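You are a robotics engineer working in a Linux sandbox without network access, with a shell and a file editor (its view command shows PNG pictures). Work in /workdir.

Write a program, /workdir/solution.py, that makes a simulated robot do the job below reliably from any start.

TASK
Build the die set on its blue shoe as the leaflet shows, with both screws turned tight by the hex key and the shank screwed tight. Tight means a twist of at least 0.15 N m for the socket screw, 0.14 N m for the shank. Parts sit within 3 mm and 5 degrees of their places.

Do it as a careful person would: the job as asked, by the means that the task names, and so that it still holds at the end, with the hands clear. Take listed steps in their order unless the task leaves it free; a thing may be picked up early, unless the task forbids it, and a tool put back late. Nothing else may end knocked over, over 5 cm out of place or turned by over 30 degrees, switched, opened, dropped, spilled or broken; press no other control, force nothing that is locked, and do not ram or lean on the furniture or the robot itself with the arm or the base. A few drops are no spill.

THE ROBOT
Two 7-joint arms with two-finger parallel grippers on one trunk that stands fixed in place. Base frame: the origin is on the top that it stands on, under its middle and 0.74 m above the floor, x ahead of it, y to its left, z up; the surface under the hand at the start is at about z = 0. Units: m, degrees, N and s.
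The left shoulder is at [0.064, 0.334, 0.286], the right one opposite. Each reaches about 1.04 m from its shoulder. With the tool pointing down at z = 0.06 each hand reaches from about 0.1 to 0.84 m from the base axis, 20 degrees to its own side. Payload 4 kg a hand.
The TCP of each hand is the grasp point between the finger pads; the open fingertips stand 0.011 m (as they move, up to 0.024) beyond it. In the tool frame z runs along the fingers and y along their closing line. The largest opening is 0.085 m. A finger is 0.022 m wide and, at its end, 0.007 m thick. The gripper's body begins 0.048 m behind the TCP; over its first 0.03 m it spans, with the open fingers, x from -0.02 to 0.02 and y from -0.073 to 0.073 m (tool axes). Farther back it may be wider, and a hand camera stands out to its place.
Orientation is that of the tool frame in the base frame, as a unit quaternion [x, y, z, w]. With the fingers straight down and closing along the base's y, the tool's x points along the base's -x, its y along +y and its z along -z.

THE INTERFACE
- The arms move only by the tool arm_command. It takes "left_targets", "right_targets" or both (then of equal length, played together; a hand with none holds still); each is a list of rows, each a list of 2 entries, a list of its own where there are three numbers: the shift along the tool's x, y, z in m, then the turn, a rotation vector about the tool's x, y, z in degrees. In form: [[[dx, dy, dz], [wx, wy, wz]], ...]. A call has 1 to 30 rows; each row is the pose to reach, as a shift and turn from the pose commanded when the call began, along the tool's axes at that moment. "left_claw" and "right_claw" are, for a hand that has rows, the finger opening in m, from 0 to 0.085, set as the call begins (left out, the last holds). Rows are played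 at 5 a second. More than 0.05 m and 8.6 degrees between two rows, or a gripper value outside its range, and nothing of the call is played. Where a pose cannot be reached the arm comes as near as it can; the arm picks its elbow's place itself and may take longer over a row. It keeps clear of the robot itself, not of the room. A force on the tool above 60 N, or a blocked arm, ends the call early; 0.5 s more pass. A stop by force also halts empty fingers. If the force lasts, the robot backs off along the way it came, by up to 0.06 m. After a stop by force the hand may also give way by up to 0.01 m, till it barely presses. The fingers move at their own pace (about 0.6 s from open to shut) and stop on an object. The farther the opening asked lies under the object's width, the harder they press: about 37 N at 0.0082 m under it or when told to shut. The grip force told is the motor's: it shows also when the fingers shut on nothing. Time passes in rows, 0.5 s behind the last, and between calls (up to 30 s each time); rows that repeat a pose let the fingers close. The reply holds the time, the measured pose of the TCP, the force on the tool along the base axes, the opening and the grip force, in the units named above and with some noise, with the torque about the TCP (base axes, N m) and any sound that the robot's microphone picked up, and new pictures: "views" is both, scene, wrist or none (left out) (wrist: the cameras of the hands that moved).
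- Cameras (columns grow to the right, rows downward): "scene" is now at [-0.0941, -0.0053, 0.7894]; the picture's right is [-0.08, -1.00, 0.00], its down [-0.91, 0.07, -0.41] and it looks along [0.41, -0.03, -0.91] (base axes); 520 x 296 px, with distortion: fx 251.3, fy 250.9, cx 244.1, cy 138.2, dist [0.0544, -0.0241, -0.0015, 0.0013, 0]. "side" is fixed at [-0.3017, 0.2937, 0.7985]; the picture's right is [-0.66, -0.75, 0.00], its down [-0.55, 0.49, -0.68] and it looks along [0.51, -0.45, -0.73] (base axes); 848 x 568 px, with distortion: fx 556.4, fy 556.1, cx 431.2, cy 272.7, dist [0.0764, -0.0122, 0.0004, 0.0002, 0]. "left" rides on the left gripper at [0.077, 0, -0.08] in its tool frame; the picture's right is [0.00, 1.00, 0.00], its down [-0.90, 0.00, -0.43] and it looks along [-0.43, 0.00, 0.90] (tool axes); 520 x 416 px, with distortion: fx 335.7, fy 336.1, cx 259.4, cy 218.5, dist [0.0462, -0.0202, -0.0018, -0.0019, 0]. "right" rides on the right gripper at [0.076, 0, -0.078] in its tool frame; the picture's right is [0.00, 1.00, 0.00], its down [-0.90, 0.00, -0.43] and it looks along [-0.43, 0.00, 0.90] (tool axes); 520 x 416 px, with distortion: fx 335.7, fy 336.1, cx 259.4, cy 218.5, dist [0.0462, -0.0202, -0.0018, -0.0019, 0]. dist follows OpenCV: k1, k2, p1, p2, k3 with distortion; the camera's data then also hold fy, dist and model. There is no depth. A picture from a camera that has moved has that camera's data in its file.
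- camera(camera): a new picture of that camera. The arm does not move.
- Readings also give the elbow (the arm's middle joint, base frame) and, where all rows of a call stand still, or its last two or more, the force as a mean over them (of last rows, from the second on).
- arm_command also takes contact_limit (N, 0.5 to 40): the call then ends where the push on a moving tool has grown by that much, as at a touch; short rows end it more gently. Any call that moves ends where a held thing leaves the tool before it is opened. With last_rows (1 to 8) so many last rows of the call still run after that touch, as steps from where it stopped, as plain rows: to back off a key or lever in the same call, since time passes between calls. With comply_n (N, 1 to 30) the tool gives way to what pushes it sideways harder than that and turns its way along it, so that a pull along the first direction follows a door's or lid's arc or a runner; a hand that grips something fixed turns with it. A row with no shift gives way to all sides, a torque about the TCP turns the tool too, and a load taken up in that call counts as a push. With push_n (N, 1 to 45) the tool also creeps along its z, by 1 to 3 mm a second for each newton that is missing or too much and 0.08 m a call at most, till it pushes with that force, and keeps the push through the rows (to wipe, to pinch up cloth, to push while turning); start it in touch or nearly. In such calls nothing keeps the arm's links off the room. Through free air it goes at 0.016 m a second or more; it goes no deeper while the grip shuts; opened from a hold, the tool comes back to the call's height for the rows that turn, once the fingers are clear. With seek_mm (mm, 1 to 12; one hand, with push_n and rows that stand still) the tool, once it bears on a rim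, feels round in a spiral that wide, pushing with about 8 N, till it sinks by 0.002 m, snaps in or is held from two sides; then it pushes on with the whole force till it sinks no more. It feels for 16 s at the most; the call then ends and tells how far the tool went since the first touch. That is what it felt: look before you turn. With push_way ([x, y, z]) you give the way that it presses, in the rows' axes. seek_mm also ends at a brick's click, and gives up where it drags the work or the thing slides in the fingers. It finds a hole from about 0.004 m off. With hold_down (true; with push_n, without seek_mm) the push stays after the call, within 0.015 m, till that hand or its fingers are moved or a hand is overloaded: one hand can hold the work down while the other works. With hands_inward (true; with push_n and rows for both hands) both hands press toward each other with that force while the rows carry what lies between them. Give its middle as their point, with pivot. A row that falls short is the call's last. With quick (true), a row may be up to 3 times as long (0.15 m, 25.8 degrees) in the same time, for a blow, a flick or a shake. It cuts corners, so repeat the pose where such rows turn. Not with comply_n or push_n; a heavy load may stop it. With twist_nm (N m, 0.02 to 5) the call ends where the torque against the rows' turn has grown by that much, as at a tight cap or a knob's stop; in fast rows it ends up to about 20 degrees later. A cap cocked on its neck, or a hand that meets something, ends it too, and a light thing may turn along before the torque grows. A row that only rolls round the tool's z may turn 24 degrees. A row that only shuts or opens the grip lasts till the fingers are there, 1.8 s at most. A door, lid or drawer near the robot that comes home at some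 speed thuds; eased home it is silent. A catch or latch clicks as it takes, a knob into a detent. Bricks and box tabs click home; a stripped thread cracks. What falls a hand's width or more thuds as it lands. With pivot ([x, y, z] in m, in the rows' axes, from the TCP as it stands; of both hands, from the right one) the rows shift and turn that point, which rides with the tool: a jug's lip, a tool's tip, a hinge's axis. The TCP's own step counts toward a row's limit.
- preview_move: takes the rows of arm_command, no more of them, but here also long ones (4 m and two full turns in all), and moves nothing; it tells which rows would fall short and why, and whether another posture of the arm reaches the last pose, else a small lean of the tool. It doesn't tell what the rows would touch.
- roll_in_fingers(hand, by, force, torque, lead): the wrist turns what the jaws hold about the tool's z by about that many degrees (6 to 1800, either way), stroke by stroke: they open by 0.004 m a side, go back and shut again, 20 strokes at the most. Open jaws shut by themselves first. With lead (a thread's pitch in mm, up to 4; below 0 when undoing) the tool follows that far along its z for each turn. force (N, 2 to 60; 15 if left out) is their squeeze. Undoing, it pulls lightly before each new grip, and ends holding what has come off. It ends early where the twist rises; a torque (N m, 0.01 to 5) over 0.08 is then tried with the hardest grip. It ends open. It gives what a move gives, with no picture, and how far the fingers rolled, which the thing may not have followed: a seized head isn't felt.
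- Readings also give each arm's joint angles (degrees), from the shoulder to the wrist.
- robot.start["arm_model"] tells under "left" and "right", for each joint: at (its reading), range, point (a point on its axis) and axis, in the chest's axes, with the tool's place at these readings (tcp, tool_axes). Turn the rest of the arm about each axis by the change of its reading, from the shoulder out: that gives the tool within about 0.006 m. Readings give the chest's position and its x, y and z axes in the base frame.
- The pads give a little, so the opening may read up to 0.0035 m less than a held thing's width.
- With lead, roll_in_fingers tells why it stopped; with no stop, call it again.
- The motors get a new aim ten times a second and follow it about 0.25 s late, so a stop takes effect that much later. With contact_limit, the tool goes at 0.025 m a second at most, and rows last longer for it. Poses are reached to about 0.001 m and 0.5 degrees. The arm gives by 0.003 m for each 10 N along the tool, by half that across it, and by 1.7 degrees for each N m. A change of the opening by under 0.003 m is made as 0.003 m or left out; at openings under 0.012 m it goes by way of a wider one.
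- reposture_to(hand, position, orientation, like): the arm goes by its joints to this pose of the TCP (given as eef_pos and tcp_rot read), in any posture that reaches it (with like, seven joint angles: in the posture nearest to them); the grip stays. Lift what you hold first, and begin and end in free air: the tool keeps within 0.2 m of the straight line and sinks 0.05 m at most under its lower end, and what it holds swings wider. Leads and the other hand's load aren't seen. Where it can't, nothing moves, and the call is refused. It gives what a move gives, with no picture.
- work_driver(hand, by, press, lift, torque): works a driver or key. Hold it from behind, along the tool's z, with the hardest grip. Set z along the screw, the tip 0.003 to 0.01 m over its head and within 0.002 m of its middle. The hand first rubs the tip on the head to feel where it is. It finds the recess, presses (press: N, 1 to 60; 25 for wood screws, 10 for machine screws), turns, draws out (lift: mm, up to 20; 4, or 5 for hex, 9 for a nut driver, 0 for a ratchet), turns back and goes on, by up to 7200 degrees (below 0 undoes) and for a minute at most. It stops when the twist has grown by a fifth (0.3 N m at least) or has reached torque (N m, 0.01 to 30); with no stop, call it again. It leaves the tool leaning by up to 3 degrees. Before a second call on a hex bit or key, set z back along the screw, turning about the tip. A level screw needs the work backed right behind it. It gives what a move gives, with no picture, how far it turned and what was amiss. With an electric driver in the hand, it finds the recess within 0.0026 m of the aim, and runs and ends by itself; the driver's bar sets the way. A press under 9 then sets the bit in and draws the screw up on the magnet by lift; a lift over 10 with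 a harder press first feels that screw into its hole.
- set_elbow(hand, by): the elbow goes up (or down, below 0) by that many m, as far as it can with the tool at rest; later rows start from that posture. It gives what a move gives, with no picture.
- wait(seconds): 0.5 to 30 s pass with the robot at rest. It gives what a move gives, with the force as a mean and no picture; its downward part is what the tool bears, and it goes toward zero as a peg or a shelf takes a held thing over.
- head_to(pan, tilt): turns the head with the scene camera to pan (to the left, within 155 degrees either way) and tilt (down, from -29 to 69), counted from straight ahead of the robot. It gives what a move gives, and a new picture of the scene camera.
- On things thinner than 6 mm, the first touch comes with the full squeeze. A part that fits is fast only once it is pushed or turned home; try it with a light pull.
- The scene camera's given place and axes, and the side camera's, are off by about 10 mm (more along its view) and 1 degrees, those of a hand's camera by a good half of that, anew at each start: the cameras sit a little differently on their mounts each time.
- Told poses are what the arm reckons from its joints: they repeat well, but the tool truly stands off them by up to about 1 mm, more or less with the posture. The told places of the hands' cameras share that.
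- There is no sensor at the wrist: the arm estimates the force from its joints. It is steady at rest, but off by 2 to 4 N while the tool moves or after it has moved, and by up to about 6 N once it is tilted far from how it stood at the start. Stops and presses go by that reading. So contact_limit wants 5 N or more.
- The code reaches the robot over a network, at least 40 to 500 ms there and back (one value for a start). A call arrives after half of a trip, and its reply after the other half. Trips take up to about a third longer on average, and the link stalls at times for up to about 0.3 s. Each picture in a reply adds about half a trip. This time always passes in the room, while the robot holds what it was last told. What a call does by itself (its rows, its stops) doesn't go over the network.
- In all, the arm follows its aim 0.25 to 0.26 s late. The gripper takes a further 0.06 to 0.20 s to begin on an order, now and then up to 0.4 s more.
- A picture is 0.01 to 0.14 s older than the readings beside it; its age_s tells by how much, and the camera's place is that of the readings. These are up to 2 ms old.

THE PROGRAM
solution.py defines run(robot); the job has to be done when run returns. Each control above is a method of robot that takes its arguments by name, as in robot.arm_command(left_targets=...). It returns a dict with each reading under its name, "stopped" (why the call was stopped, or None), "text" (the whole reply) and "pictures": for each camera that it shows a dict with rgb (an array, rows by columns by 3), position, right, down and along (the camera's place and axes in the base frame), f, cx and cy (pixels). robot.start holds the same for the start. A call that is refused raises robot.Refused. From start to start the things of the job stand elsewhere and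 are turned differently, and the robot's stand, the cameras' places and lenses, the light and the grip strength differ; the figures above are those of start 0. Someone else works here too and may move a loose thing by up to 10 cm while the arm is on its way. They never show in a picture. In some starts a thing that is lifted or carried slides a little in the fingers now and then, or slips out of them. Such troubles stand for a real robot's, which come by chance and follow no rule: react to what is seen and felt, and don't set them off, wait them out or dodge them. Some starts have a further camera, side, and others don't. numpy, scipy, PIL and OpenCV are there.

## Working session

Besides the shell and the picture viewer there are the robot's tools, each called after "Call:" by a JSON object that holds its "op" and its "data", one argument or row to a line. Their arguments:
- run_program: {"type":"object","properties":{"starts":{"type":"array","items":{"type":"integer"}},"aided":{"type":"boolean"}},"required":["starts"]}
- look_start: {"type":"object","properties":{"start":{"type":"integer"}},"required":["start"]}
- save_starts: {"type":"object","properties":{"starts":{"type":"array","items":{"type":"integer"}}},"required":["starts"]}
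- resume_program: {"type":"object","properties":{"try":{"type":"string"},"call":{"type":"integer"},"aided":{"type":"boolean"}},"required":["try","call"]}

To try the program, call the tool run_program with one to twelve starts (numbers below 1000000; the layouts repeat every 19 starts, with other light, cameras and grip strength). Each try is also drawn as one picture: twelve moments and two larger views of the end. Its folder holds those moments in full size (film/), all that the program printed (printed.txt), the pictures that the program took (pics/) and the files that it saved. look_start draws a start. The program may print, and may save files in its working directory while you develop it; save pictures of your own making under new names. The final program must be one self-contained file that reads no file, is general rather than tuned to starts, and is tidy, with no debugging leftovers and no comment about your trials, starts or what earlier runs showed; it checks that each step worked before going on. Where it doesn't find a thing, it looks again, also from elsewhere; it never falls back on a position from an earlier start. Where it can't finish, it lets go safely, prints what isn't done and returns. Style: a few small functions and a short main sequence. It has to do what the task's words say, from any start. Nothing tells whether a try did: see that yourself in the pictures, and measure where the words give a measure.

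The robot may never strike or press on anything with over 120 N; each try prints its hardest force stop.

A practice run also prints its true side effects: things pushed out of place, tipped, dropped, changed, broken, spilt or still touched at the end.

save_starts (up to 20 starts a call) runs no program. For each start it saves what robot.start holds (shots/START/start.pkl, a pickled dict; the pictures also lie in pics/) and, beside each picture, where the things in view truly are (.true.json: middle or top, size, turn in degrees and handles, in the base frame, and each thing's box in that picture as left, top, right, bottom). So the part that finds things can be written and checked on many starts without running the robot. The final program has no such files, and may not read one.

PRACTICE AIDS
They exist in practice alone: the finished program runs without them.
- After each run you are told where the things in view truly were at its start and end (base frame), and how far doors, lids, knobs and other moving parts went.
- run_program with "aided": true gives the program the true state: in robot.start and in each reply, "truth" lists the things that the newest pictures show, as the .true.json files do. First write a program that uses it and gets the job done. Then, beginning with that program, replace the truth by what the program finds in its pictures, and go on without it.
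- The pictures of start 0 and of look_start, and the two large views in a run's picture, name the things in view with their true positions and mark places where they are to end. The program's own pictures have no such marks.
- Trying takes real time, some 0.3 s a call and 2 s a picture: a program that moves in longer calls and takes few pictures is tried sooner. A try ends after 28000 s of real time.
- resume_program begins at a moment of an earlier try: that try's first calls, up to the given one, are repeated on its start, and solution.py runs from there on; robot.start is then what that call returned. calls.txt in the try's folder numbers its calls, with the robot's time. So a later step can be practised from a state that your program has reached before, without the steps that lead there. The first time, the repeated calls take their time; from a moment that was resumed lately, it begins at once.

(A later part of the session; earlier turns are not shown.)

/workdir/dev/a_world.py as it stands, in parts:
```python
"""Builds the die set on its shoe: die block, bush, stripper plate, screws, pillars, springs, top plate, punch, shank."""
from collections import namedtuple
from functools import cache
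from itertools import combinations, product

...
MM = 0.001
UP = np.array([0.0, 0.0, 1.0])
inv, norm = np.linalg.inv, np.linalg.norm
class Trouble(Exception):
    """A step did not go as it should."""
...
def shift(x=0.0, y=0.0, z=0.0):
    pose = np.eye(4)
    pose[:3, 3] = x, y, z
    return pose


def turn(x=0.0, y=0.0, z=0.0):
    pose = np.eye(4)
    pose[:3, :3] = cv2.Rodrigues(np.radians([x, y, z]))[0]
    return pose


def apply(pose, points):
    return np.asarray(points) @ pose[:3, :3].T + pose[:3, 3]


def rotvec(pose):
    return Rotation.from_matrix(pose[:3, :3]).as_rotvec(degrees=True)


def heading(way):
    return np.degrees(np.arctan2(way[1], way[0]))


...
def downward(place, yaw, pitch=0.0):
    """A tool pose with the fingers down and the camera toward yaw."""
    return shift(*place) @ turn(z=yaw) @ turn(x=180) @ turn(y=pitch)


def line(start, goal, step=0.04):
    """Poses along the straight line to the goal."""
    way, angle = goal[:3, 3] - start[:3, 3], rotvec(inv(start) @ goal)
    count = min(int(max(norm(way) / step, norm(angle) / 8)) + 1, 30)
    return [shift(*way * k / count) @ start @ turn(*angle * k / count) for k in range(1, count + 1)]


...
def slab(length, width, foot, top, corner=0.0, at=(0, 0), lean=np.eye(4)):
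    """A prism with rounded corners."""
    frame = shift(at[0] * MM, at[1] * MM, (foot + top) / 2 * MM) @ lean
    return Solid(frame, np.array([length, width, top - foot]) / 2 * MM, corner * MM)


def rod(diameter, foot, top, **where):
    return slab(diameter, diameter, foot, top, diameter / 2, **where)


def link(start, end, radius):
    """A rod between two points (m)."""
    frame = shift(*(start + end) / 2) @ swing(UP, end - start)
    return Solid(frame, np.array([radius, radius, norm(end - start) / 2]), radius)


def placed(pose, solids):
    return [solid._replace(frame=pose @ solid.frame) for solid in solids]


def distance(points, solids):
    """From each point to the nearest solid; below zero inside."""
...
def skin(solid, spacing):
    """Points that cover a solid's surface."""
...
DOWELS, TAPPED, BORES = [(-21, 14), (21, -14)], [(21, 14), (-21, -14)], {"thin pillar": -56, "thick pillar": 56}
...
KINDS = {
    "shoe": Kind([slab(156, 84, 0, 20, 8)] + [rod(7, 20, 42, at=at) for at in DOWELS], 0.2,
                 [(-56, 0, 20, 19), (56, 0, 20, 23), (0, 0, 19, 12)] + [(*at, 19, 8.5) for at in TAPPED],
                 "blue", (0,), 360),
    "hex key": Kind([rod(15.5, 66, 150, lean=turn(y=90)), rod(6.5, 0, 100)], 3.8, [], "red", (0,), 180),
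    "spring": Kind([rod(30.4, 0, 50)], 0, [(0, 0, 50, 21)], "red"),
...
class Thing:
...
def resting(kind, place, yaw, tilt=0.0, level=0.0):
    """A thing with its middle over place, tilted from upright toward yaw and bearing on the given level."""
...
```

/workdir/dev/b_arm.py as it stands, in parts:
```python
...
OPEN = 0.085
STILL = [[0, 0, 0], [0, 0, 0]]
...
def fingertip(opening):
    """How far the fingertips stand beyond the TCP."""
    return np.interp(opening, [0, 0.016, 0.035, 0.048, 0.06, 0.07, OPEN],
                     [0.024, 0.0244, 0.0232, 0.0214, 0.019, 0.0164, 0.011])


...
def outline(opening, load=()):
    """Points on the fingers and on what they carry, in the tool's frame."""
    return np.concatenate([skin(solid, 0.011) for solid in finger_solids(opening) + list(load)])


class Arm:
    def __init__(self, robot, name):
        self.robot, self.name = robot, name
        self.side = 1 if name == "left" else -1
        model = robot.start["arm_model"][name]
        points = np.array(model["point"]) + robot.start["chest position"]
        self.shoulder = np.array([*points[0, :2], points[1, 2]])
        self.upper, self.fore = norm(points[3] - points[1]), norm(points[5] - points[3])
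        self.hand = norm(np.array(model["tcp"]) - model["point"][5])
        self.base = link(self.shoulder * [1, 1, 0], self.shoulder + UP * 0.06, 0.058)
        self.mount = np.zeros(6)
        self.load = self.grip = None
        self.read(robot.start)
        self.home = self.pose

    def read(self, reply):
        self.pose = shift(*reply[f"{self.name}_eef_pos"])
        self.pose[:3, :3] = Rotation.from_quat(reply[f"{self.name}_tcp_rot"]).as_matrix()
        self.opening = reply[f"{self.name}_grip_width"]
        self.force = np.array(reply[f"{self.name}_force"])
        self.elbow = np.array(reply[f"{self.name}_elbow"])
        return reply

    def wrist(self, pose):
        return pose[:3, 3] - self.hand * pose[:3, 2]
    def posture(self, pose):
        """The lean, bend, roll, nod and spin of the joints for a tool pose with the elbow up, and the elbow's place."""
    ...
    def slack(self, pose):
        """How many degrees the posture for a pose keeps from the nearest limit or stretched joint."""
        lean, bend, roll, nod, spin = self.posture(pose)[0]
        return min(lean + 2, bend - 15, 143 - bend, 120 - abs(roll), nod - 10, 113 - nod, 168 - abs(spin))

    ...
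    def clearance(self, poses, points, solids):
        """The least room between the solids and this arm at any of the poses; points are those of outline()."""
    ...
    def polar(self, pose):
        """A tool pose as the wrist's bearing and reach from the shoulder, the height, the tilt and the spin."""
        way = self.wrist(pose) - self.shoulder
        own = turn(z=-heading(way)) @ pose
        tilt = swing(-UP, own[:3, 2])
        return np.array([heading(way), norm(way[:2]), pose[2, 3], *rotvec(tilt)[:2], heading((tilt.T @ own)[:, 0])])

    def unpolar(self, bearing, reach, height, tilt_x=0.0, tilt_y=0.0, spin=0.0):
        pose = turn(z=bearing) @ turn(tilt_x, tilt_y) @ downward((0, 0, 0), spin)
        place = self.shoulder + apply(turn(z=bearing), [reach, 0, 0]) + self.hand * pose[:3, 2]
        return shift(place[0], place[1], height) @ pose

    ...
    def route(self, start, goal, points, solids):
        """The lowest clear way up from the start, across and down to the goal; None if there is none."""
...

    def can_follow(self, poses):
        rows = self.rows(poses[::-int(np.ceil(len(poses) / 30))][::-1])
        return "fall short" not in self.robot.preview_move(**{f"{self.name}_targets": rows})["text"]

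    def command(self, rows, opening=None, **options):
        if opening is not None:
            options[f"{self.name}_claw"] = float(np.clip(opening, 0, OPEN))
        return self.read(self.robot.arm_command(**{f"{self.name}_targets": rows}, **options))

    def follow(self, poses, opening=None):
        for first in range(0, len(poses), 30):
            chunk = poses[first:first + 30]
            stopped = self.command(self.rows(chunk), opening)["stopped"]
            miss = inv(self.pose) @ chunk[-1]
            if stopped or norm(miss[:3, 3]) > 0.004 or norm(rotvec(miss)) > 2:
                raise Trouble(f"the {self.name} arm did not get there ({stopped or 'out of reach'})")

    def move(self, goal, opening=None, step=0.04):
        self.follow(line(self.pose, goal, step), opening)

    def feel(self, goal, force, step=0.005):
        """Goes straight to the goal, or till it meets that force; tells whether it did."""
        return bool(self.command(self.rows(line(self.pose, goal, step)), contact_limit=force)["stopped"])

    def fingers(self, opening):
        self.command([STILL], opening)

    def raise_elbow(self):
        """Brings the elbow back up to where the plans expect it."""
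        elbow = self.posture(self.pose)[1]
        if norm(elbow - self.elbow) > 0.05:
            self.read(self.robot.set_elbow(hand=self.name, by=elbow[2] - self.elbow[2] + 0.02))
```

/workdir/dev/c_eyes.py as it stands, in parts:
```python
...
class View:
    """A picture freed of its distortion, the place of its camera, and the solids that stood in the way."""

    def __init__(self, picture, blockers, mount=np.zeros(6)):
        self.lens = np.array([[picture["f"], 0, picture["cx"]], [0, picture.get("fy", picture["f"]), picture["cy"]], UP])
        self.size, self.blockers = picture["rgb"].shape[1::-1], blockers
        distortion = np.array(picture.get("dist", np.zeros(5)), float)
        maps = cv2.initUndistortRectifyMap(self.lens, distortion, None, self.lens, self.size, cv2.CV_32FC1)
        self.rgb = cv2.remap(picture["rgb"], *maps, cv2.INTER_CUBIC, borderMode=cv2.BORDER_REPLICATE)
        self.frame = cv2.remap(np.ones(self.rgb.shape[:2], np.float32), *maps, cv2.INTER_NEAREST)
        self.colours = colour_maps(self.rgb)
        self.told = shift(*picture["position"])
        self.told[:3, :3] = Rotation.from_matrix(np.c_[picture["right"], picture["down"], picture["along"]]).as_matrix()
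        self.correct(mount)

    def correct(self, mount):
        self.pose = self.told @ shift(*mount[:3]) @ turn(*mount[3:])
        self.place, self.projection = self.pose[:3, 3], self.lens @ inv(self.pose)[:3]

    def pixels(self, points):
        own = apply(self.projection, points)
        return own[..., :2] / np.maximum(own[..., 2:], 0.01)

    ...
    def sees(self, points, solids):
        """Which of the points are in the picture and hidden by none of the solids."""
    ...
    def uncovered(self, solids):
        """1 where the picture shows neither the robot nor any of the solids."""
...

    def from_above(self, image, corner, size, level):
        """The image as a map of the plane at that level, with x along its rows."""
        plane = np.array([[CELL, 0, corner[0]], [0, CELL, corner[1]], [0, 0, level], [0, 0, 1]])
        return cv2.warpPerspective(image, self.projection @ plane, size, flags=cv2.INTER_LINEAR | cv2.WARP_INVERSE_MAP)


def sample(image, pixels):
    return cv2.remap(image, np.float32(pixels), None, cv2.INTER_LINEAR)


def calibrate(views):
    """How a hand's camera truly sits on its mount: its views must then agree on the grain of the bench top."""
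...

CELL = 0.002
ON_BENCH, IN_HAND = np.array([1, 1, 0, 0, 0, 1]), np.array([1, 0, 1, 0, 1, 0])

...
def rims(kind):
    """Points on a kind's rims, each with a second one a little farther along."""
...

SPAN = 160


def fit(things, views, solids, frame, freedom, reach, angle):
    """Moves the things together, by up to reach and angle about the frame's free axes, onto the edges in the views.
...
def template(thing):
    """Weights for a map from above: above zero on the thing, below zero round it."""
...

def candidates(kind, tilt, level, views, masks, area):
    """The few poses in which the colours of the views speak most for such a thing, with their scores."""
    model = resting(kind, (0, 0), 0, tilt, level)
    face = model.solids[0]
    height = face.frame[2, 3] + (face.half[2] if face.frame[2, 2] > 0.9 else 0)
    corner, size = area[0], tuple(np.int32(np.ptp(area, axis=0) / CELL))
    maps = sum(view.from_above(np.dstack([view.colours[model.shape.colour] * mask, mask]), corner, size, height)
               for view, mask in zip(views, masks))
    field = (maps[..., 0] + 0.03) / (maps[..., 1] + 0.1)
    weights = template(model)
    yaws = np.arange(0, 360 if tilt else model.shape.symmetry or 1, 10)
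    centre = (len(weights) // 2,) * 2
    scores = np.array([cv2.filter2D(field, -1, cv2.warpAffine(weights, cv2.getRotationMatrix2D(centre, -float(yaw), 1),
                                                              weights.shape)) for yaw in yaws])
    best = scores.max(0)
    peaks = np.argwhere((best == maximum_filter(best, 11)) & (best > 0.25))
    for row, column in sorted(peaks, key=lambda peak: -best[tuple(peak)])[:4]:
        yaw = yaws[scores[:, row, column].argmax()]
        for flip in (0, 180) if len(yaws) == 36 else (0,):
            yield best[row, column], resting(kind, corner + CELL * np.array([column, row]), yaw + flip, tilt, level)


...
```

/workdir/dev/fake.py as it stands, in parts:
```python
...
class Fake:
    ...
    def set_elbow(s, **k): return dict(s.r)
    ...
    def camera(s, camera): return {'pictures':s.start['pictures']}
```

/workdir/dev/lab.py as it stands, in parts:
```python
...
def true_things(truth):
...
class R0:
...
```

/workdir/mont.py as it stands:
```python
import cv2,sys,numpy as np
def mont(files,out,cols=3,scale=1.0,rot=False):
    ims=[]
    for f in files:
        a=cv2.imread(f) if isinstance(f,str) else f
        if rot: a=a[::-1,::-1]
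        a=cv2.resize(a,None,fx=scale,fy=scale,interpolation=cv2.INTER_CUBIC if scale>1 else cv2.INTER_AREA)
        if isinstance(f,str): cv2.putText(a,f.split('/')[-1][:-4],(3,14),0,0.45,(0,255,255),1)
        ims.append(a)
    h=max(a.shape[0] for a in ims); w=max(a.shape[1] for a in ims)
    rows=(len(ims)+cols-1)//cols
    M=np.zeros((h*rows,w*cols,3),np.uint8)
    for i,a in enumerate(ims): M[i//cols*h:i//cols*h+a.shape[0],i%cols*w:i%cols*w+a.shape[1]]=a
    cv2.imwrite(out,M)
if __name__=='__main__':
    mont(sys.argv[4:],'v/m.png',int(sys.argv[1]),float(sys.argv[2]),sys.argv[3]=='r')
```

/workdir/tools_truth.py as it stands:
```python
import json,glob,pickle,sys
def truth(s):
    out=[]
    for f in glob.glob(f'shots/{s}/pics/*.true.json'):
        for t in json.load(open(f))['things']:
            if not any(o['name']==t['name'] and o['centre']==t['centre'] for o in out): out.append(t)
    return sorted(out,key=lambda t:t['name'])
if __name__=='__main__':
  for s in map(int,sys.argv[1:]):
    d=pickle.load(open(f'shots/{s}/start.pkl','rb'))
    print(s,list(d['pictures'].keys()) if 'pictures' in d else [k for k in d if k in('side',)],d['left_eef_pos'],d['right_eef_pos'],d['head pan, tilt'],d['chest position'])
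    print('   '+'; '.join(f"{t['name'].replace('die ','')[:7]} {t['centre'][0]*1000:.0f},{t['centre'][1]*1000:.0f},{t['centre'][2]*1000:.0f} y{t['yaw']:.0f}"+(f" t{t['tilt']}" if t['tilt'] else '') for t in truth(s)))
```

```bash
cd /workdir; python3 - <<'EOF'
s=open('dev/b_arm.py').read()
s=s.replace('''    def can_follow(self, poses):
        rows = self.rows(poses[::-int(np.ceil(len(poses) / 30))][::-1])
''','''    def can_follow(self, *legs):
        rows = self.rows([pose for leg in legs for pose in leg[::-int(np.ceil(len(leg) / (30 // len(legs))))][::-1]])
''')
s=s.replace('''        elbow = self.posture(self.pose)[1]
        if norm(elbow - self.elbow) > 0.05:
            self.read(self.robot.set_elbow(hand=self.name, by=elbow[2] - self.elbow[2] + 0.02))
''','''        if self.posture(self.pose)[1][2] > self.elbow[2] + 0.012:
            self.read(self.robot.set_elbow(hand=self.name, by=0.2))
''')
s=s.replace('''        self.mount = np.zeros(6)
        self.load = self.grip = None
''','''        self.wound = model["at"][6] * model["axis"][6][2]
        self.mount = self.load = self.grip = None
''')
s=s.replace('''        self.elbow = np.array(reply[f"{self.name}_elbow"])
''','''        self.elbow = np.array(reply[f"{self.name}_elbow"])
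        if self.load:
            self.load.pose = self.pose @ self.grip
''')
s=s.replace('''    def raise_elbow''','''    def push(self, force, rows=10, **options):
        """Presses straight down with that force."""
        self.command([STILL] * rows, push_n=force, push_way=(-self.pose[2, :3]).tolist(), **options)

    def raise_elbow''')
open('dev/b_arm.py','w').write(s)

s=open('dev/c_eyes.py').read()
s=s.replace("mount=np.zeros(6)):","mount=None):").replace("        self.correct(mount)\n\n    def correct","        self.correct(np.zeros(6) if mount is None else mount)\n\n    def correct")
a=s.index("    def from_above"); b=s.index("def sample")
s=s[:a]+'''    def from_above(self, image, area, level):
        """The image as a map of an area at that level."""
        plane = (shift(z=level) @ area.corner)[:, [0, 1, 3]] * [CELL, CELL, 1]
        return cv2.warpPerspective(image, self.projection @ plane, area.cells,
                                   flags=cv2.INTER_LINEAR | cv2.WARP_INVERSE_MAP)


'''+s[b:]
s=s.replace("\n\nSPAN = 160\n","").replace("CELL = 0.002\n",'CELL, SPAN = 0.002, 160\nArea = namedtuple("Area", "corner cells")\n')
a=s.index("def candidates")
s=s[:a]+'''def candidates(kind, tilt, views, masks, area):
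    """The few poses in which the colours of the views speak most for such a thing, with their scores."""
    level = 0 if tilt else IN_RACK.get(kind, 0)
    model = resting(kind, (0, 0), 0, tilt, level)
    face = model.solids[0]
    height = face.frame[2, 3] + (face.half[2] if face.frame[2, 2] > 0.9 else 0)
    maps = sum(view.from_above(np.dstack([view.colours[model.shape.colour] * mask, mask]), area, height)
               for view, mask in zip(views, masks))
    field, weights = (maps[..., 0] + 0.03) / (maps[..., 1] + 0.1), template(model)
    yaws = np.arange(0, 360 if tilt else model.shape.symmetry or 1, 10)
    turns = [cv2.getRotationMatrix2D((len(weights) // 2,) * 2, -float(yaw), 1) for yaw in yaws]
    scores = np.array([cv2.filter2D(field, -1, cv2.warpAffine(weights, each, weights.shape)) for each in turns])
    best = scores.max(0)
    peaks = np.argwhere((best == maximum_filter(best, 11)) & (best > 0.25))
    for row, column in sorted(peaks, key=lambda peak: -best[tuple(peak)])[:4]:
        place = apply(area.corner, [column * CELL, row * CELL, 0])
        yaw = heading(area.corner[:, 0]) + yaws[scores[:, row, column].argmax()]
        for flip in (0, 180) if len(yaws) == 36 else (0,):
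            yield best[row, column], resting(kind, place, yaw + flip, tilt, level)


def best_views(thing, views, solids):
    probes = apply(thing.pose, rims(thing.kind)[::5, 0])
    shown = [view.sees(probes, solids).mean() / norm(view.place - thing.middle) ** 2 for view in views]
    return [views[i] for i in np.argsort(shown)[::-1][:4] if shown[i] > 0]


def refine(things, views, solids, reach=0.004, angle=6.0):
    """Fits things that rest on the bench as one to the best few views of them."""
    lead, views = things[0], best_views(things[0], views, solids)
    freedom = ON_BENCH * [1, 1, 1, 1, 1, bool(lead.shape.symmetry) or not lead.upright]
    return fit(things, views, solids, shift(*lead.middle), freedom, reach, angle) if views else 0.0


def find(kind, views, solids, area):
    """A thing of that kind in the area, apart from the solids; None if the views show none."""
    masks = [view.uncovered(solids) for view in views]
    found = [(score * refine([thing], views, solids), thing) for tilt in KINDS[kind].rests
             for score, thing in candidates(kind, tilt, views, masks, area)]
    score, thing = max(found, key=lambda pair: pair[0], default=(0, None))
    return thing if score > 0.055 else None


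def tint(things, views, solids):
    """How much the top of the first thing has its colour in the views."""
    top = skin(things[0].solids[0], 0.004)
    top = top[top[:, 2] > top[:, 2].max() - 0.003]
    solids = solids + [solid for thing in things[1:] for solid in thing.solids]
    tones = [sample(view.colours[things[0].shape.colour], view.pixels(top)[None])[0, view.sees(top, solids)]
             for view in best_views(things[0], views, solids)]
    return np.concatenate(tones + [[0.0]]).mean()


def shows(views, things, solids):
    """Whether the views show the things about where they are thought to be; fits them to the views."""
    return refine(things, views, solids) > 0.1 and tint(things, views, solids) > 0.35
'''
s=s.replace('ON_BENCH, IN_HAND =','IN_RACK = {"thin pillar": 0.006, "thick pillar": 0.006, "hex key": 0.005}\nON_BENCH, IN_HAND =')
open('dev/c_eyes.py','w').write(s)
EOF
cat > dev/d_bench.py <<'EOF'
# ---------------------------------------------------------------- the bench

HEAD_POST = [rod(104, 0, 80), slab(180, 60, 78, 110, 8, at=(-20, 0)),
             link(np.array([0.03, 0, 0.1]), np.array([-0.09, 0, 0.8]), 0.028)]
# From the shoe as it stands at first: the wall, the shelf on it, and the tins and cartons under that.
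BACK = [slab(3000, 100, 0, 2000, at=(0, 520)), slab(3000, 200, 725, 1000, at=(0, 380)),
        slab(3000, 150, 0, 210, at=(0, 395))]
RACKS = {"thin pillar": [slab(150, 36, 0, 23, at=(56, 0)), slab(196, 24, 0, 8, at=(56, 0))],
         "hex key": [slab(130, 36, 0, 34, at=(-36, 0)), slab(176, 24, 0, 8, at=(-36, 0))]}
STOCK = ["hex key", "spring", "spring", "stripper plate", "top plate", "die block", "thick pillar", "thin pillar",
         "shank", "screw", "screw", "punch", "bush"]


class Bench:
    """What is known of the things on the bench, and the two arms that work at it."""

    def __init__(self, robot):
        self.robot, self.arms = robot, [Arm(robot, "left"), Arm(robot, "right")]
        self.fixed, self.racks = list(HEAD_POST), {}
        self.loose, self.die = [], []
        self.frame = self.leaflet = None
        self.working = self.arms[0]

    def solids(self, *but):
        things = [thing for thing in self.loose + self.die if thing not in but and thing is not self.working.load]
        return self.fixed + sum(self.racks.values(), []) + [solid for thing in things for solid in thing.solids]

    def obstacles(self, arm, *but):
        other = self.arms[arm is self.arms[0]]
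        return self.solids(*but) + other.solids(other.home, other.posture(other.home)[1])

    def view(self, camera, picture=None):
        picture = picture or self.robot.camera(camera=camera)["pictures"][camera]
        mount = {arm.name: arm.mount for arm in self.arms}.get(camera)
        return View(picture, [solid for arm in self.arms for solid in arm.solids(arm.pose, arm.elbow)], mount)

    def way(self, arm, goal, opening=None):
        load = placed(arm.grip, arm.load.shape.solids) if arm.load else []
        return arm.route(arm.pose, goal, outline(opening or arm.opening, load), self.obstacles(arm))

    def try_to_go(self, arm, goal):
        self.use(arm)
        way = self.way(arm, goal)
        if not way or not arm.can_follow(way):
            return False
        arm.follow(way)
        arm.raise_elbow()
        return True

    def go(self, arm, goal):
        if not self.try_to_go(arm, goal):
            raise Trouble(f"the {arm.name} arm has no clear way")

    def use(self, arm):
        """Sends the other arm home."""
        if self.working is not arm:
            self.go(self.working, self.working.home)
            self.working = arm


def find_bearings(bench):
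    """Finds the shoe with the head camera: the bench is laid out square to it."""
    area, view = Area(shift(0.05, -0.5), (300, 500)), bench.view("scene", bench.robot.start["pictures"]["scene"])
    for pan in (0, 25, -25, None):
        shoe = find("shoe", [view], bench.fixed, area)
        if shoe:
            bench.frame = shoe.pose @ turn(z=0 if shoe.pose[0, 1] > 0 else 180)
            bench.fixed += placed(bench.frame, BACK)
            return
        if pan is not None:
            view = bench.view("scene", bench.robot.head_to(pan=pan, tilt=60)["pictures"]["scene"])
    raise Trouble("the shoe was not found")


def spread_arms(bench):
    """Gives each arm a home out to its side, as far as the wall allows, and sends it there."""
    solids = bench.fixed + placed(bench.frame, [slab(1100, 800, 0, 265)])
    for arm in sorted(bench.arms, key=lambda arm: -abs(arm.pose[1, 3])):
        arm.move(shift(z=0.32 - arm.pose[2, 3]) @ arm.pose @ turn(z=0.6 * arm.wound), OPEN)
        arm.raise_elbow()
        for bearing in (70, 45, 20, 0, -10, -20, -30):
            arm.home = arm.unpolar(bearing * arm.side, 0.38, 0.32)
            way = arm.route(arm.pose, arm.home, outline(OPEN), solids)
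            if way and arm.can_follow(way):
                arm.follow(way)
                arm.raise_elbow()
                break
        else:
            raise Trouble(f"the {arm.name} arm has no room")


def find_leaflet(bench):
    view = bench.view("scene", bench.robot.head_to(pan=heading(apply(bench.frame, [0, 0.3, 0])), tilt=55)["pictures"]["scene"])
    guesses = [Thing("leaflet", bench.frame @ shift(x, 0.29)) for x in (-0.12, -0.06, 0, 0.06, 0.12)]
    bench.leaflet = max(guesses, key=lambda guess: refine([guess], [view], [], 0.05, 10))


def sweep(bench, arm, offset):
    """Pictures from above of all that lies on an arm's side of the bench."""
    poses, rings = [], [(0.36, 0.26, 0, -20), (0.32, 0.27)]
    for bearing in (40, 5, -30, -60, -85):
        poses += [arm.unpolar((bearing + offset) * arm.side, *ring) for ring in rings]
        rings.reverse()
    if arm.mount is None:
        place = (*bench.frame[:2, 3], 0.17)
        poses += [downward(place, heading(place - arm.shoulder) + spin * arm.side, pitch)
                  for spin, pitch in ((95, -12), (0, 0), (-95, 0))]
    bench.use(arm)
    arm.fingers(OPEN)
    views = [bench.view(arm.name) for pose in poses if bench.try_to_go(arm, pose)]
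    if arm.mount is None:
        arm.mount = calibrate(views)
    return views


def take_stock(bench, views):
    """Brings what is known of the things up to date with the views; tells the kinds that are missing."""
    area = Area(bench.frame @ shift(-0.56, -0.34), (520, 295))
    if not bench.die or not shows(views, bench.die, bench.solids(*bench.die)):
        shoe = find("shoe", views, bench.fixed, area)
        if not shoe:
            return ["shoe"]
        step = shoe.pose @ inv(bench.die[0].pose) if bench.die else None
        bench.die = [shoe] + [Thing(thing.kind, step @ thing.pose) for thing in bench.die[1:]]
    bench.loose = [thing for thing in bench.loose if shows(views, [thing], bench.solids(thing))]
    missing = []
    for kind, count in Counter(STOCK).items():
        for _ in range(count - sum(thing.kind == kind for thing in bench.loose + bench.die)):
            thing = find(kind, views, bench.solids(), area)
            if not thing:
                missing.append(kind)
                continue
            bench.loose.append(thing)
            if kind in RACKS and kind not in bench.racks and thing.upright:
                bench.racks[kind] = placed(shift(*thing.pose[:2, 3]) @ turn(*rotvec(bench.frame)), RACKS[kind])
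    return missing


def survey(bench):
    """Looks the bench over, and again from elsewhere while something is missing."""
    views, fixed = [], bench.fixed
    for offset in (0, -15):
        bench.fixed = fixed + ([] if bench.die else placed(bench.frame, [slab(1100, 560, 0, 125, at=(0, -50))])
                               + placed(shift(z=0.02), bench.leaflet.solids))
        for arm in sorted(bench.arms, key=lambda arm: arm is not bench.working):
            views += sweep(bench, arm, offset)
        if not bench.die:
            refine([bench.leaflet], views, [], 0.03, 4)
            fixed = fixed + bench.leaflet.solids
        bench.fixed = fixed
        if not take_stock(bench, views):
            return


# ---------------------------------------------------------------- taking and setting down

# Where a thing is held: how far up its axis, how wide it is there, and how far the fingers reach below that (mm).
HOLDS = {"die block": (8, 48, 6), "bush": (12, 20, 4.5), "stripper plate": (6, 48, 4.5), "screw": (42, 13, 5.5),
         "thin pillar": (85, 16, 10), "thick pillar": (85, 20, 10), "spring": (38, 30, 10), "top plate": (6, 40, 4.5),
         "punch": (53, 16, 6), "shank": (43, 20, 9), "hex key": (108, 17, 10)}
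PLAY, LIFT, HOVER = 0.012, 0.045, 0.012
Plan = namedtuple("Plan", "arm pick width goal")


def grasp(thing, yaw, pitch, width):
    """The tool pose that has the lowest corner of the finger pads just under the place where a thing is held."""
    height, _, under = HOLDS[thing.kind]
    point = apply(thing.pose, UP * height * MM)
    corner = np.array([-0.011 * np.sign(pitch), 0, fingertip(width)])
    aside = apply(turn(z=yaw), [corner[0] * np.cos(np.radians(2 * pitch)), 0, -min(under * MM, point[2] - 0.0012)])
    return downward(point + aside, yaw, pitch) @ shift(*-corner)


def closings(thing):
    """The yaws in which the fingers can close on a thing, each with the width that they meet."""
    width = HOLDS[thing.kind][1] * MM
    if thing.upright and not thing.shape.symmetry:
        return [(yaw, width) for yaw in range(0, 360, 15)]
    along = heading(thing.pose[:, 0 if thing.upright else 2])
    lengthwise = [(along + 90, 0.06), (along - 90, 0.06)] if width == 0.048 else []
    return [(along, width), (along + 180, width)] + lengthwise


def awkwardness(arm, pose):
    """Leaning is awkward, most of all with the camera low; so are a wound wrist and a long or short reach."""
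    lean, state = np.degrees(np.arcsin(pose[2, 0])), arm.polar(pose)
    return lean ** 2 / (40 if lean > 0 else 20) + abs(state[5]) / 10 + 60 * abs(state[1] - 0.42)


def fits(arm, pose, rise, widths, solids, margin):
    """Whether the hand has room at a pose and straight above it, with its fingers at these widths."""
    poses = line(shift(z=rise + 0.01) @ pose, pose, 0.015)
    points = np.concatenate([outline(width) for width in widths])
    return min(arm.slack(pose), arm.slack(poses[0])) > 2 and arm.clearance(poses, points, solids) > margin


def plans(bench, thing, goals, rise, pitches):
    """The ways to take a thing and bring it, from rise above, down to one of the goals; the easiest first."""
    picks = [(arm, grasp(thing, yaw, pitch, width), width)
             for arm in bench.arms for yaw, width in closings(thing) for pitch in pitches]

    def cost(arm, pick, _):
        lean = np.degrees(np.arcsin((goals[0] @ inv(thing.pose) @ pick)[2, 0]))
        return awkwardness(arm, pick) + lean ** 2 / (40 if lean > 0 else 10) + 10 * (arm is not bench.working)

    picks = sorted((p for p in picks if (goals[0] @ inv(thing.pose) @ p[1])[2, 2] < -0.2), key=lambda p: cost(*p))
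    for margin, (arm, pick, width) in product((0.007, 0.0015), picks):
        solids, grip, widths = bench.obstacles(arm, thing), inv(pick) @ thing.pose, (width, width + PLAY)
        if not fits(arm, pick, LIFT, widths, solids, margin):
            continue
        for goal in sorted(goals, key=lambda goal: awkwardness(arm, goal @ inv(grip))):
            place = goal @ inv(grip)
            if fits(arm, place, rise, widths, solids, 0.001):
                load = outline(width, placed(grip, thing.shape.solids))
                carry = arm.route(shift(z=LIFT) @ pick, shift(z=rise) @ place, load, solids)
                if carry:
                    yield Plan(arm, pick, width, goal), carry + [place]
                    break


def choose(bench, thing, goals, rise, pitches):
    """The easiest plan that the robot can follow, or None."""
    for plan, carry in islice(plans(bench, thing, goals, rise, pitches), 25):
        bench.use(plan.arm)
        way = bench.way(plan.arm, shift(z=LIFT) @ plan.pick, plan.width + PLAY)
        if way and plan.arm.can_follow(way + [plan.pick], carry):
            return plan
    return None


def take(bench, thing, plan):
    arm, grip = plan.arm, inv(plan.pick) @ thing.pose
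    arm.fingers(plan.width + PLAY)
    bench.go(arm, shift(z=LIFT) @ plan.pick)
    if not shows([bench.view(arm.name)], [thing], bench.solids(thing)):
        raise Trouble(f"the {thing.kind} is not where it was")
    pick = thing.pose @ inv(grip)
    if arm.feel(pick, 9):
        raise Trouble(f"the fingers met something on their way to the {thing.kind}")
    arm.fingers(0)
    if abs(arm.opening - plan.width) > 0.003:
        raise Trouble(f"the fingers missed the {thing.kind}")
    miss = inv(arm.pose) @ pick
    arm.load, arm.grip = thing, shift(*miss[:3, 3] * [1, 0, 1]) @ turn(y=rotvec(miss)[1]) @ grip
    arm.move(shift(z=LIFT) @ arm.pose, step=0.015)


def let_go(arm, rise=LIFT):
    arm.load = None
    arm.fingers(arm.opening + PLAY)
    arm.move(shift(z=rise) @ arm.pose, step=0.02)


def check_grip(bench, arm, view):
    """Corrects the grip if the view shows that the load has slid in the fingers."""
    seen = Thing(arm.load.kind, arm.load.pose)
    plain = fit([seen], [view], [], arm.pose @ shift(z=0.015), IN_HAND, 0.005, 8)
    return seen, plain


def set_down(bench, arm, goal):
    bench.go(arm, shift(z=LIFT) @ goal @ inv(arm.grip))
    check_grip(bench, arm, bench.view(arm.name))
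    arm.feel(shift(z=-0.002) @ goal @ inv(arm.grip), 7, 0.003)
    arm.load.pose = shift(z=goal[2, 3] - arm.load.pose[2, 3]) @ arm.load.pose
    let_go(arm)


def free_spots(bench, thing):
    """A few open places on the bench away from where a thing lies, the roomiest and nearest first."""
    grid = apply(bench.frame, np.array(list(product(np.arange(-0.36, 0.37, 0.02), np.arange(-0.18, 0.15, 0.02), [0.01]))))
    room = np.minimum(distance(grid, bench.solids(thing) + [arm.base for arm in bench.arms]), 0.11)
    reach = np.min([norm((grid - arm.shoulder)[:, :2], axis=1) for arm in bench.arms], axis=0)
    worth = np.where((room > 0.05) & (reach > 0.28), room - 0.08 * norm(grid - thing.middle, axis=1), -1)
    spots = [thing.middle]
    for index in np.argsort(-worth):
        if worth[index] > -1 and len(spots) < 6 and norm(grid[index] - spots, axis=1).min() > 0.06:
            spots.append(grid[index])
    return spots[1:]


def move_to_the_open(bench, thing):
    """Stands a thing up in an open place, or else lays it there with its head toward the robot."""
    tilt = np.degrees(np.arccos(np.clip(thing.pose[2, 2], -1, 1)))
    ways = [(0, range(0, 360, 30))] if 0 in thing.shape.rests else []
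    ways += [] if thing.upright else [(tilt, heading(-bench.frame[:, 1]) + np.array([0, 35, -35]))]
    for (tilt, yaws), spot in product(ways, free_spots(bench, thing)):
        goals = [resting(thing.kind, spot, yaw, tilt).pose for yaw in yaws]
        plan = choose(bench, thing, goals, LIFT, (0, 15, -15, 30, -30, 40, -40, 50, 60))
        if plan:
            take(bench, thing, plan)
            set_down(bench, plan.arm, plan.goal)
            return
    raise Trouble(f"the {thing.kind} cannot be reached")


def fetch(bench, kind, goals, rise):
    """Takes a thing of that kind so that it can be brought down to one of the goals; tells the plan."""
    for _ in range(4):
        things = [thing for thing in bench.loose if thing.kind == kind]
        if not things:
            raise Trouble(f"the {kind} was not found")
        for thing in things:
            pitches = (0,) if kind in ("hex key", "shank") else (0, 15, -15, 30, -30, 40)
            if not thing.upright:
                pitches = (-20, -30, -40, 40, 50, 60) if kind in ("screw", "punch") else ()
            plan = choose(bench, thing, goals, rise, pitches)
            if plan:
                take(bench, thing, plan)
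                return plan
        move_to_the_open(bench, things[0])
    raise Trouble(f"the {kind} cannot be taken the right way")


# ---------------------------------------------------------------- building the die

# seat: where the part's foot ends on the shoe; entry: the height at which it meets what guides it; free: from how far
# above its seat it is let go; press: with what force it is pressed home (mm and N)
Step = namedtuple("Step", "kind seat entry free press", defaults=(0, 0))


def seats(bench, step):
    pose, symmetry = bench.die[0].pose @ shift(*np.array(step.seat) * MM), KINDS[step.kind].symmetry
    return [pose @ turn(z=yaw) for yaw in range(0, 360, symmetry or 20)]


def aim(bench, arm, seat, height):
    """The tool pose that has the load at that height over a seat (a pose in the shoe's frame)."""
    return shift(z=height) @ bench.die[0].pose @ seat @ inv(arm.grip)


def line_up(bench, arm, seat, height):
    """Brings the load over a seat, and looks at both from there."""
    bench.go(arm, aim(bench, arm, seat, height + HOVER))
    view = bench.view(arm.name)
    check_grip(bench, arm, view)
    if not shows([view], bench.die, bench.solids(*bench.die) + arm.load.solids):
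        raise Trouble("the shoe is not where it was")
    arm.move(aim(bench, arm, seat, height + 0.005), step=0.005)


def slide_in(bench, arm, seat, depth, free):
    """Lowers the load along its guide till it is free above its seat."""
    def left():
        return arm.load.pose[2, 3] - seat[2, 3]

    for attempt in range(3):
        line_up(bench, arm, seat, depth)
        arm.feel(aim(bench, arm, seat, free or -0.003), 8, 0.004)
        if left() > depth - 0.0015 and attempt:
            arm.push(12, seek_mm=3)
        if free + 0.0015 < left() < depth - 0.0015:
            arm.feel(shift(z=free - left() - 0.006) @ arm.pose, 30, 0.003)
        if left() < free + 0.0015:
            return
        arm.move(shift(z=depth + HOVER - left()) @ arm.pose, step=0.01)
    raise Trouble(f"the {arm.load.kind} does not go in")


def press_home(bench, arm, thing, force):
    """Presses on a thing with the shut fingertips."""
    top = apply(thing.pose, UP * thing.height)
    arm.fingers(0)
    poses = [downward(top + UP * fingertip(0), yaw) for yaw in range(0, 360, 30)]
    for pose in sorted(poses, key=lambda pose: norm(rotvec(inv(arm.pose) @ pose))):
        if fits(arm, shift(z=0.004) @ pose, 0.02, [0], bench.obstacles(arm), 0.002) and bench.try_to_go(arm, shift(z=0.02) @ pose):
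            arm.feel(shift(z=-0.002) @ pose, 10, 0.003)
            arm.push(force)
            arm.push(5, 4)
            proud = arm.pose[2, 3] - pose[2, 3]
            arm.move(shift(z=LIFT) @ arm.pose)
            if proud > 0.0015:
                raise Trouble(f"the {thing.kind} does not go home")
            return
    raise Trouble(f"the {thing.kind} cannot be pressed")


def fit_part(bench, step):
    depth, free = (step.entry - step.seat[2]) * MM, step.free * MM
    goals = [shift(z=free) @ seat for seat in seats(bench, step)]
    plan = fetch(bench, step.kind, goals, depth - free + HOVER)
    arm, thing, seat = plan.arm, plan.arm.load, inv(bench.die[0].pose) @ shift(z=-free) @ plan.goal
    slide_in(bench, arm, seat, depth, free)
    if step.kind == "shank":
        screw_on(arm)
    let_go(arm, max(depth, LIFT))
    thing.pose = bench.die[0].pose @ seat
    bench.loose.remove(thing)
    bench.die.append(thing)
    if step.press:
        press_home(bench, arm, thing, step.press)


def screw_on(arm):
    for _ in range(3):
        reply = arm.read(arm.robot.roll_in_fingers(hand=arm.name, by=1440, force=20, torque=0.25, lead=2))
        if "twist" in reply["text"]:
            return


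def tighten_screws(bench):
    screws = [thing for thing in bench.die if thing.kind == "screw"]
    goals = [screws[0].pose @ shift(z=screws[0].height) @ turn(z=yaw) for yaw in range(0, 360, 20)]
    plan = fetch(bench, "hex key", goals, HOVER + 0.005)
    arm, stand = plan.arm, shift(z=-LIFT) @ plan.arm.load.pose
    head = inv(screws[0].pose) @ plan.goal
    for screw in screws:
        for _ in range(4):
            line_up(bench, arm, inv(bench.die[0].pose) @ screw.pose @ head, 0.001)
            reply = arm.read(arm.robot.work_driver(hand=arm.name, by=3600, press=10, lift=5, torque=0.3))
            sunk = screw.pose[2, 3] + screw.height - arm.load.pose[2, 3]
            arm.move(shift(z=sunk + 0.015) @ arm.pose, step=0.01)
            if "twist" in reply["text"]:
                break
        screw.pose = shift(z=-0.01) @ screw.pose
    bench.go(arm, shift(z=LIFT) @ stand @ inv(arm.grip))
    check_grip(bench, arm, bench.view(arm.name))
    arm.feel(stand @ inv(arm.grip), 8, 0.004)
    let_go(arm)


STEPS = [Step("die block", (0, 0, 20), 42), Step("bush", (0, 0, 20), 36, 10.5, 45), Step("stripper plate", (0, 0, 36), 42),
         Step("screw", (*TAPPED[0], 20), 48, 8), Step("screw", (*TAPPED[1], 20), 48, 8), None,
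         Step("thin pillar", (-56, 0, 3), 20), Step("thick pillar", (56, 0, 3), 20),
         Step("spring", (-56, 0, 20), 103), Step("spring", (56, 0, 20), 103), Step("top plate", (0, 0, 70), 103),
         Step("punch", (0, 0, 40.5), 90.5, 8), Step("shank", (0, 0, 88), 96.5)]


def recover(bench):
    arm = bench.working
    if arm.load and arm.opening > 0.004:
        raise Trouble("still holding")
    let_go(arm)
    survey(bench)


def run(robot):
    bench = Bench(robot)
    find_bearings(bench)
    spread_arms(bench)
    find_leaflet(bench)
    survey(bench)
EOF
sed -i 's/^from collections import namedtuple/from collections import Counter, namedtuple/; s/combinations, product/combinations, islice, product/' dev/a_world.py
cat > t13.py <<'EOF'
exec(open('dev/lab.py').read())
import tools_truth, fake
area=Area(shift(0.05, -0.5), (300, 500))
for n in range(31):
    if n<19: start=pickle.load(open(f'shots/{n}/start.pkl','rb')); truth=tools_truth.truth(n)
    else: _,truth,start=pickle.load(open(f'runs/009_start{n}/log.pkl','rb'))
    b=Bench(R0(start)); v=b.view('scene',start['pictures']['scene']); sh=[t for t in true_things(truth) if t.kind=='shoe'][0]
    masks=[v.uncovered(b.fixed)]
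    r=sorted([(c*(e:=refine([t],[v],b.fixed)),c,e,norm(t.middle-sh.middle)*1000,(heading(t.pose[:,0])-heading(sh.pose[:,0])+90)%180-90) for c,t in candidates('shoe',0,[v],masks,area)],reverse=True)
    print(n,' | '.join('%.2f %.2f %.2f d%.0f a%.1f'%x for x in (r[:1]+[x for x in r if x[3]>50][:1])))
EOF
python3 t13.py
```

```text
0 0.00 0.50 0.00 d9 a0.0 | 0.00 0.39 0.00 d585 a-90.0
1 0.00 0.35 0.00 d64 a-85.0 | 0.00 0.35 0.00 d64 a-85.0
2 0.00 0.60 0.00 d16 a0.0 | 0.00 0.31 0.00 d316 a0.0
3 0.00 0.51 0.00 d51 a0.0 | 0.00 0.51 0.00 d51 a0.0
4 0.00 0.48 0.00 d6 a0.0 | 0.00 0.26 0.00 d275 a0.0
5 0.00 0.47 0.00 d27 a0.0 | 0.00 0.33 0.00 d358 a40.0
6 0.00 0.59 0.00 d16 a0.0 | 0.00 0.26 0.00 d144 a10.0
7 0.00 0.64 0.00 d21 a0.0 | 0.00 0.31 0.00 d520 a0.0
8 0.00 0.57 0.00 d17 a0.0 | 0.00 0.26 0.00 d207 a10.0
9 0.00 0.58 0.00 d23 a0.0 | 0.00 0.32 0.00 d51 a-90.0
10 0.00 0.58 0.00 d18 a0.0 | 0.00 0.27 0.00 d251 a0.0
11 0.00 0.56 0.00 d10 a0.0 | 0.00 0.34 0.00 d51 a-90.0
12 0.00 0.66 0.00 d23 a0.0 | 0.00 0.32 0.00 d57 a-90.0
13 0.00 0.63 0.00 d12 a0.0 | 0.00 0.29 0.00 d412 a0.0
14 0.00 0.40 0.00 d14 a0.0 | 0.00 0.37 0.00 d588 a-90.0
15 0.00 0.53 0.00 d24 a0.0 | 0.00 0.36 0.00 d59 a-90.0
16 0.00 0.51 0.00 d19 a0.0 | 0.00 0.29 0.00 d200 a-70.0
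17 0.00 0.37 0.00 d581 a0.0 | 0.00 0.37 0.00 d581 a0.0
18 0.00 0.41 0.00 d26 a0.0 | 0.00 0.29 0.00 d331 a0.0
19 0.00 0.55 0.00 d17 a0.0 | 0.00 0.42 0.00 d577 a-90.0
20 
21 0.00 0.31 0.00 d377 a-90.0 | 0.00 0.31 0.00 d377 a-90.0
22 0.00 0.35 0.00 d329 a-90.0 | 0.00 0.35 0.00 d329 a-90.0
23 0.00 0.52 0.00 d10 a-10.0 | 0.00 0.30 0.00 d270 a0.0
24 0.00 0.51 0.00 d29 a0.0 | 0.00 0.27 0.00 d376 a40.0
25 0.00 0.51 0.00 d5 a0.0
26 0.00 0.63 0.00 d23 a0.0 | 0.00 0.29 0.00 d274 a0.0
27 0.00 0.57 0.00 d22 a0.0 | 0.00 0.36 0.00 d57 a-90.0
28 0.00 0.50 0.00 d25 a-10.0 | 0.00 0.28 0.00 d369 a-40.0
29 0.00 0.61 0.00 d14 a0.0 | 0.00 0.31 0.00 d237 a0.0
30 0.00 0.54 0.00 d5 a0.0
```

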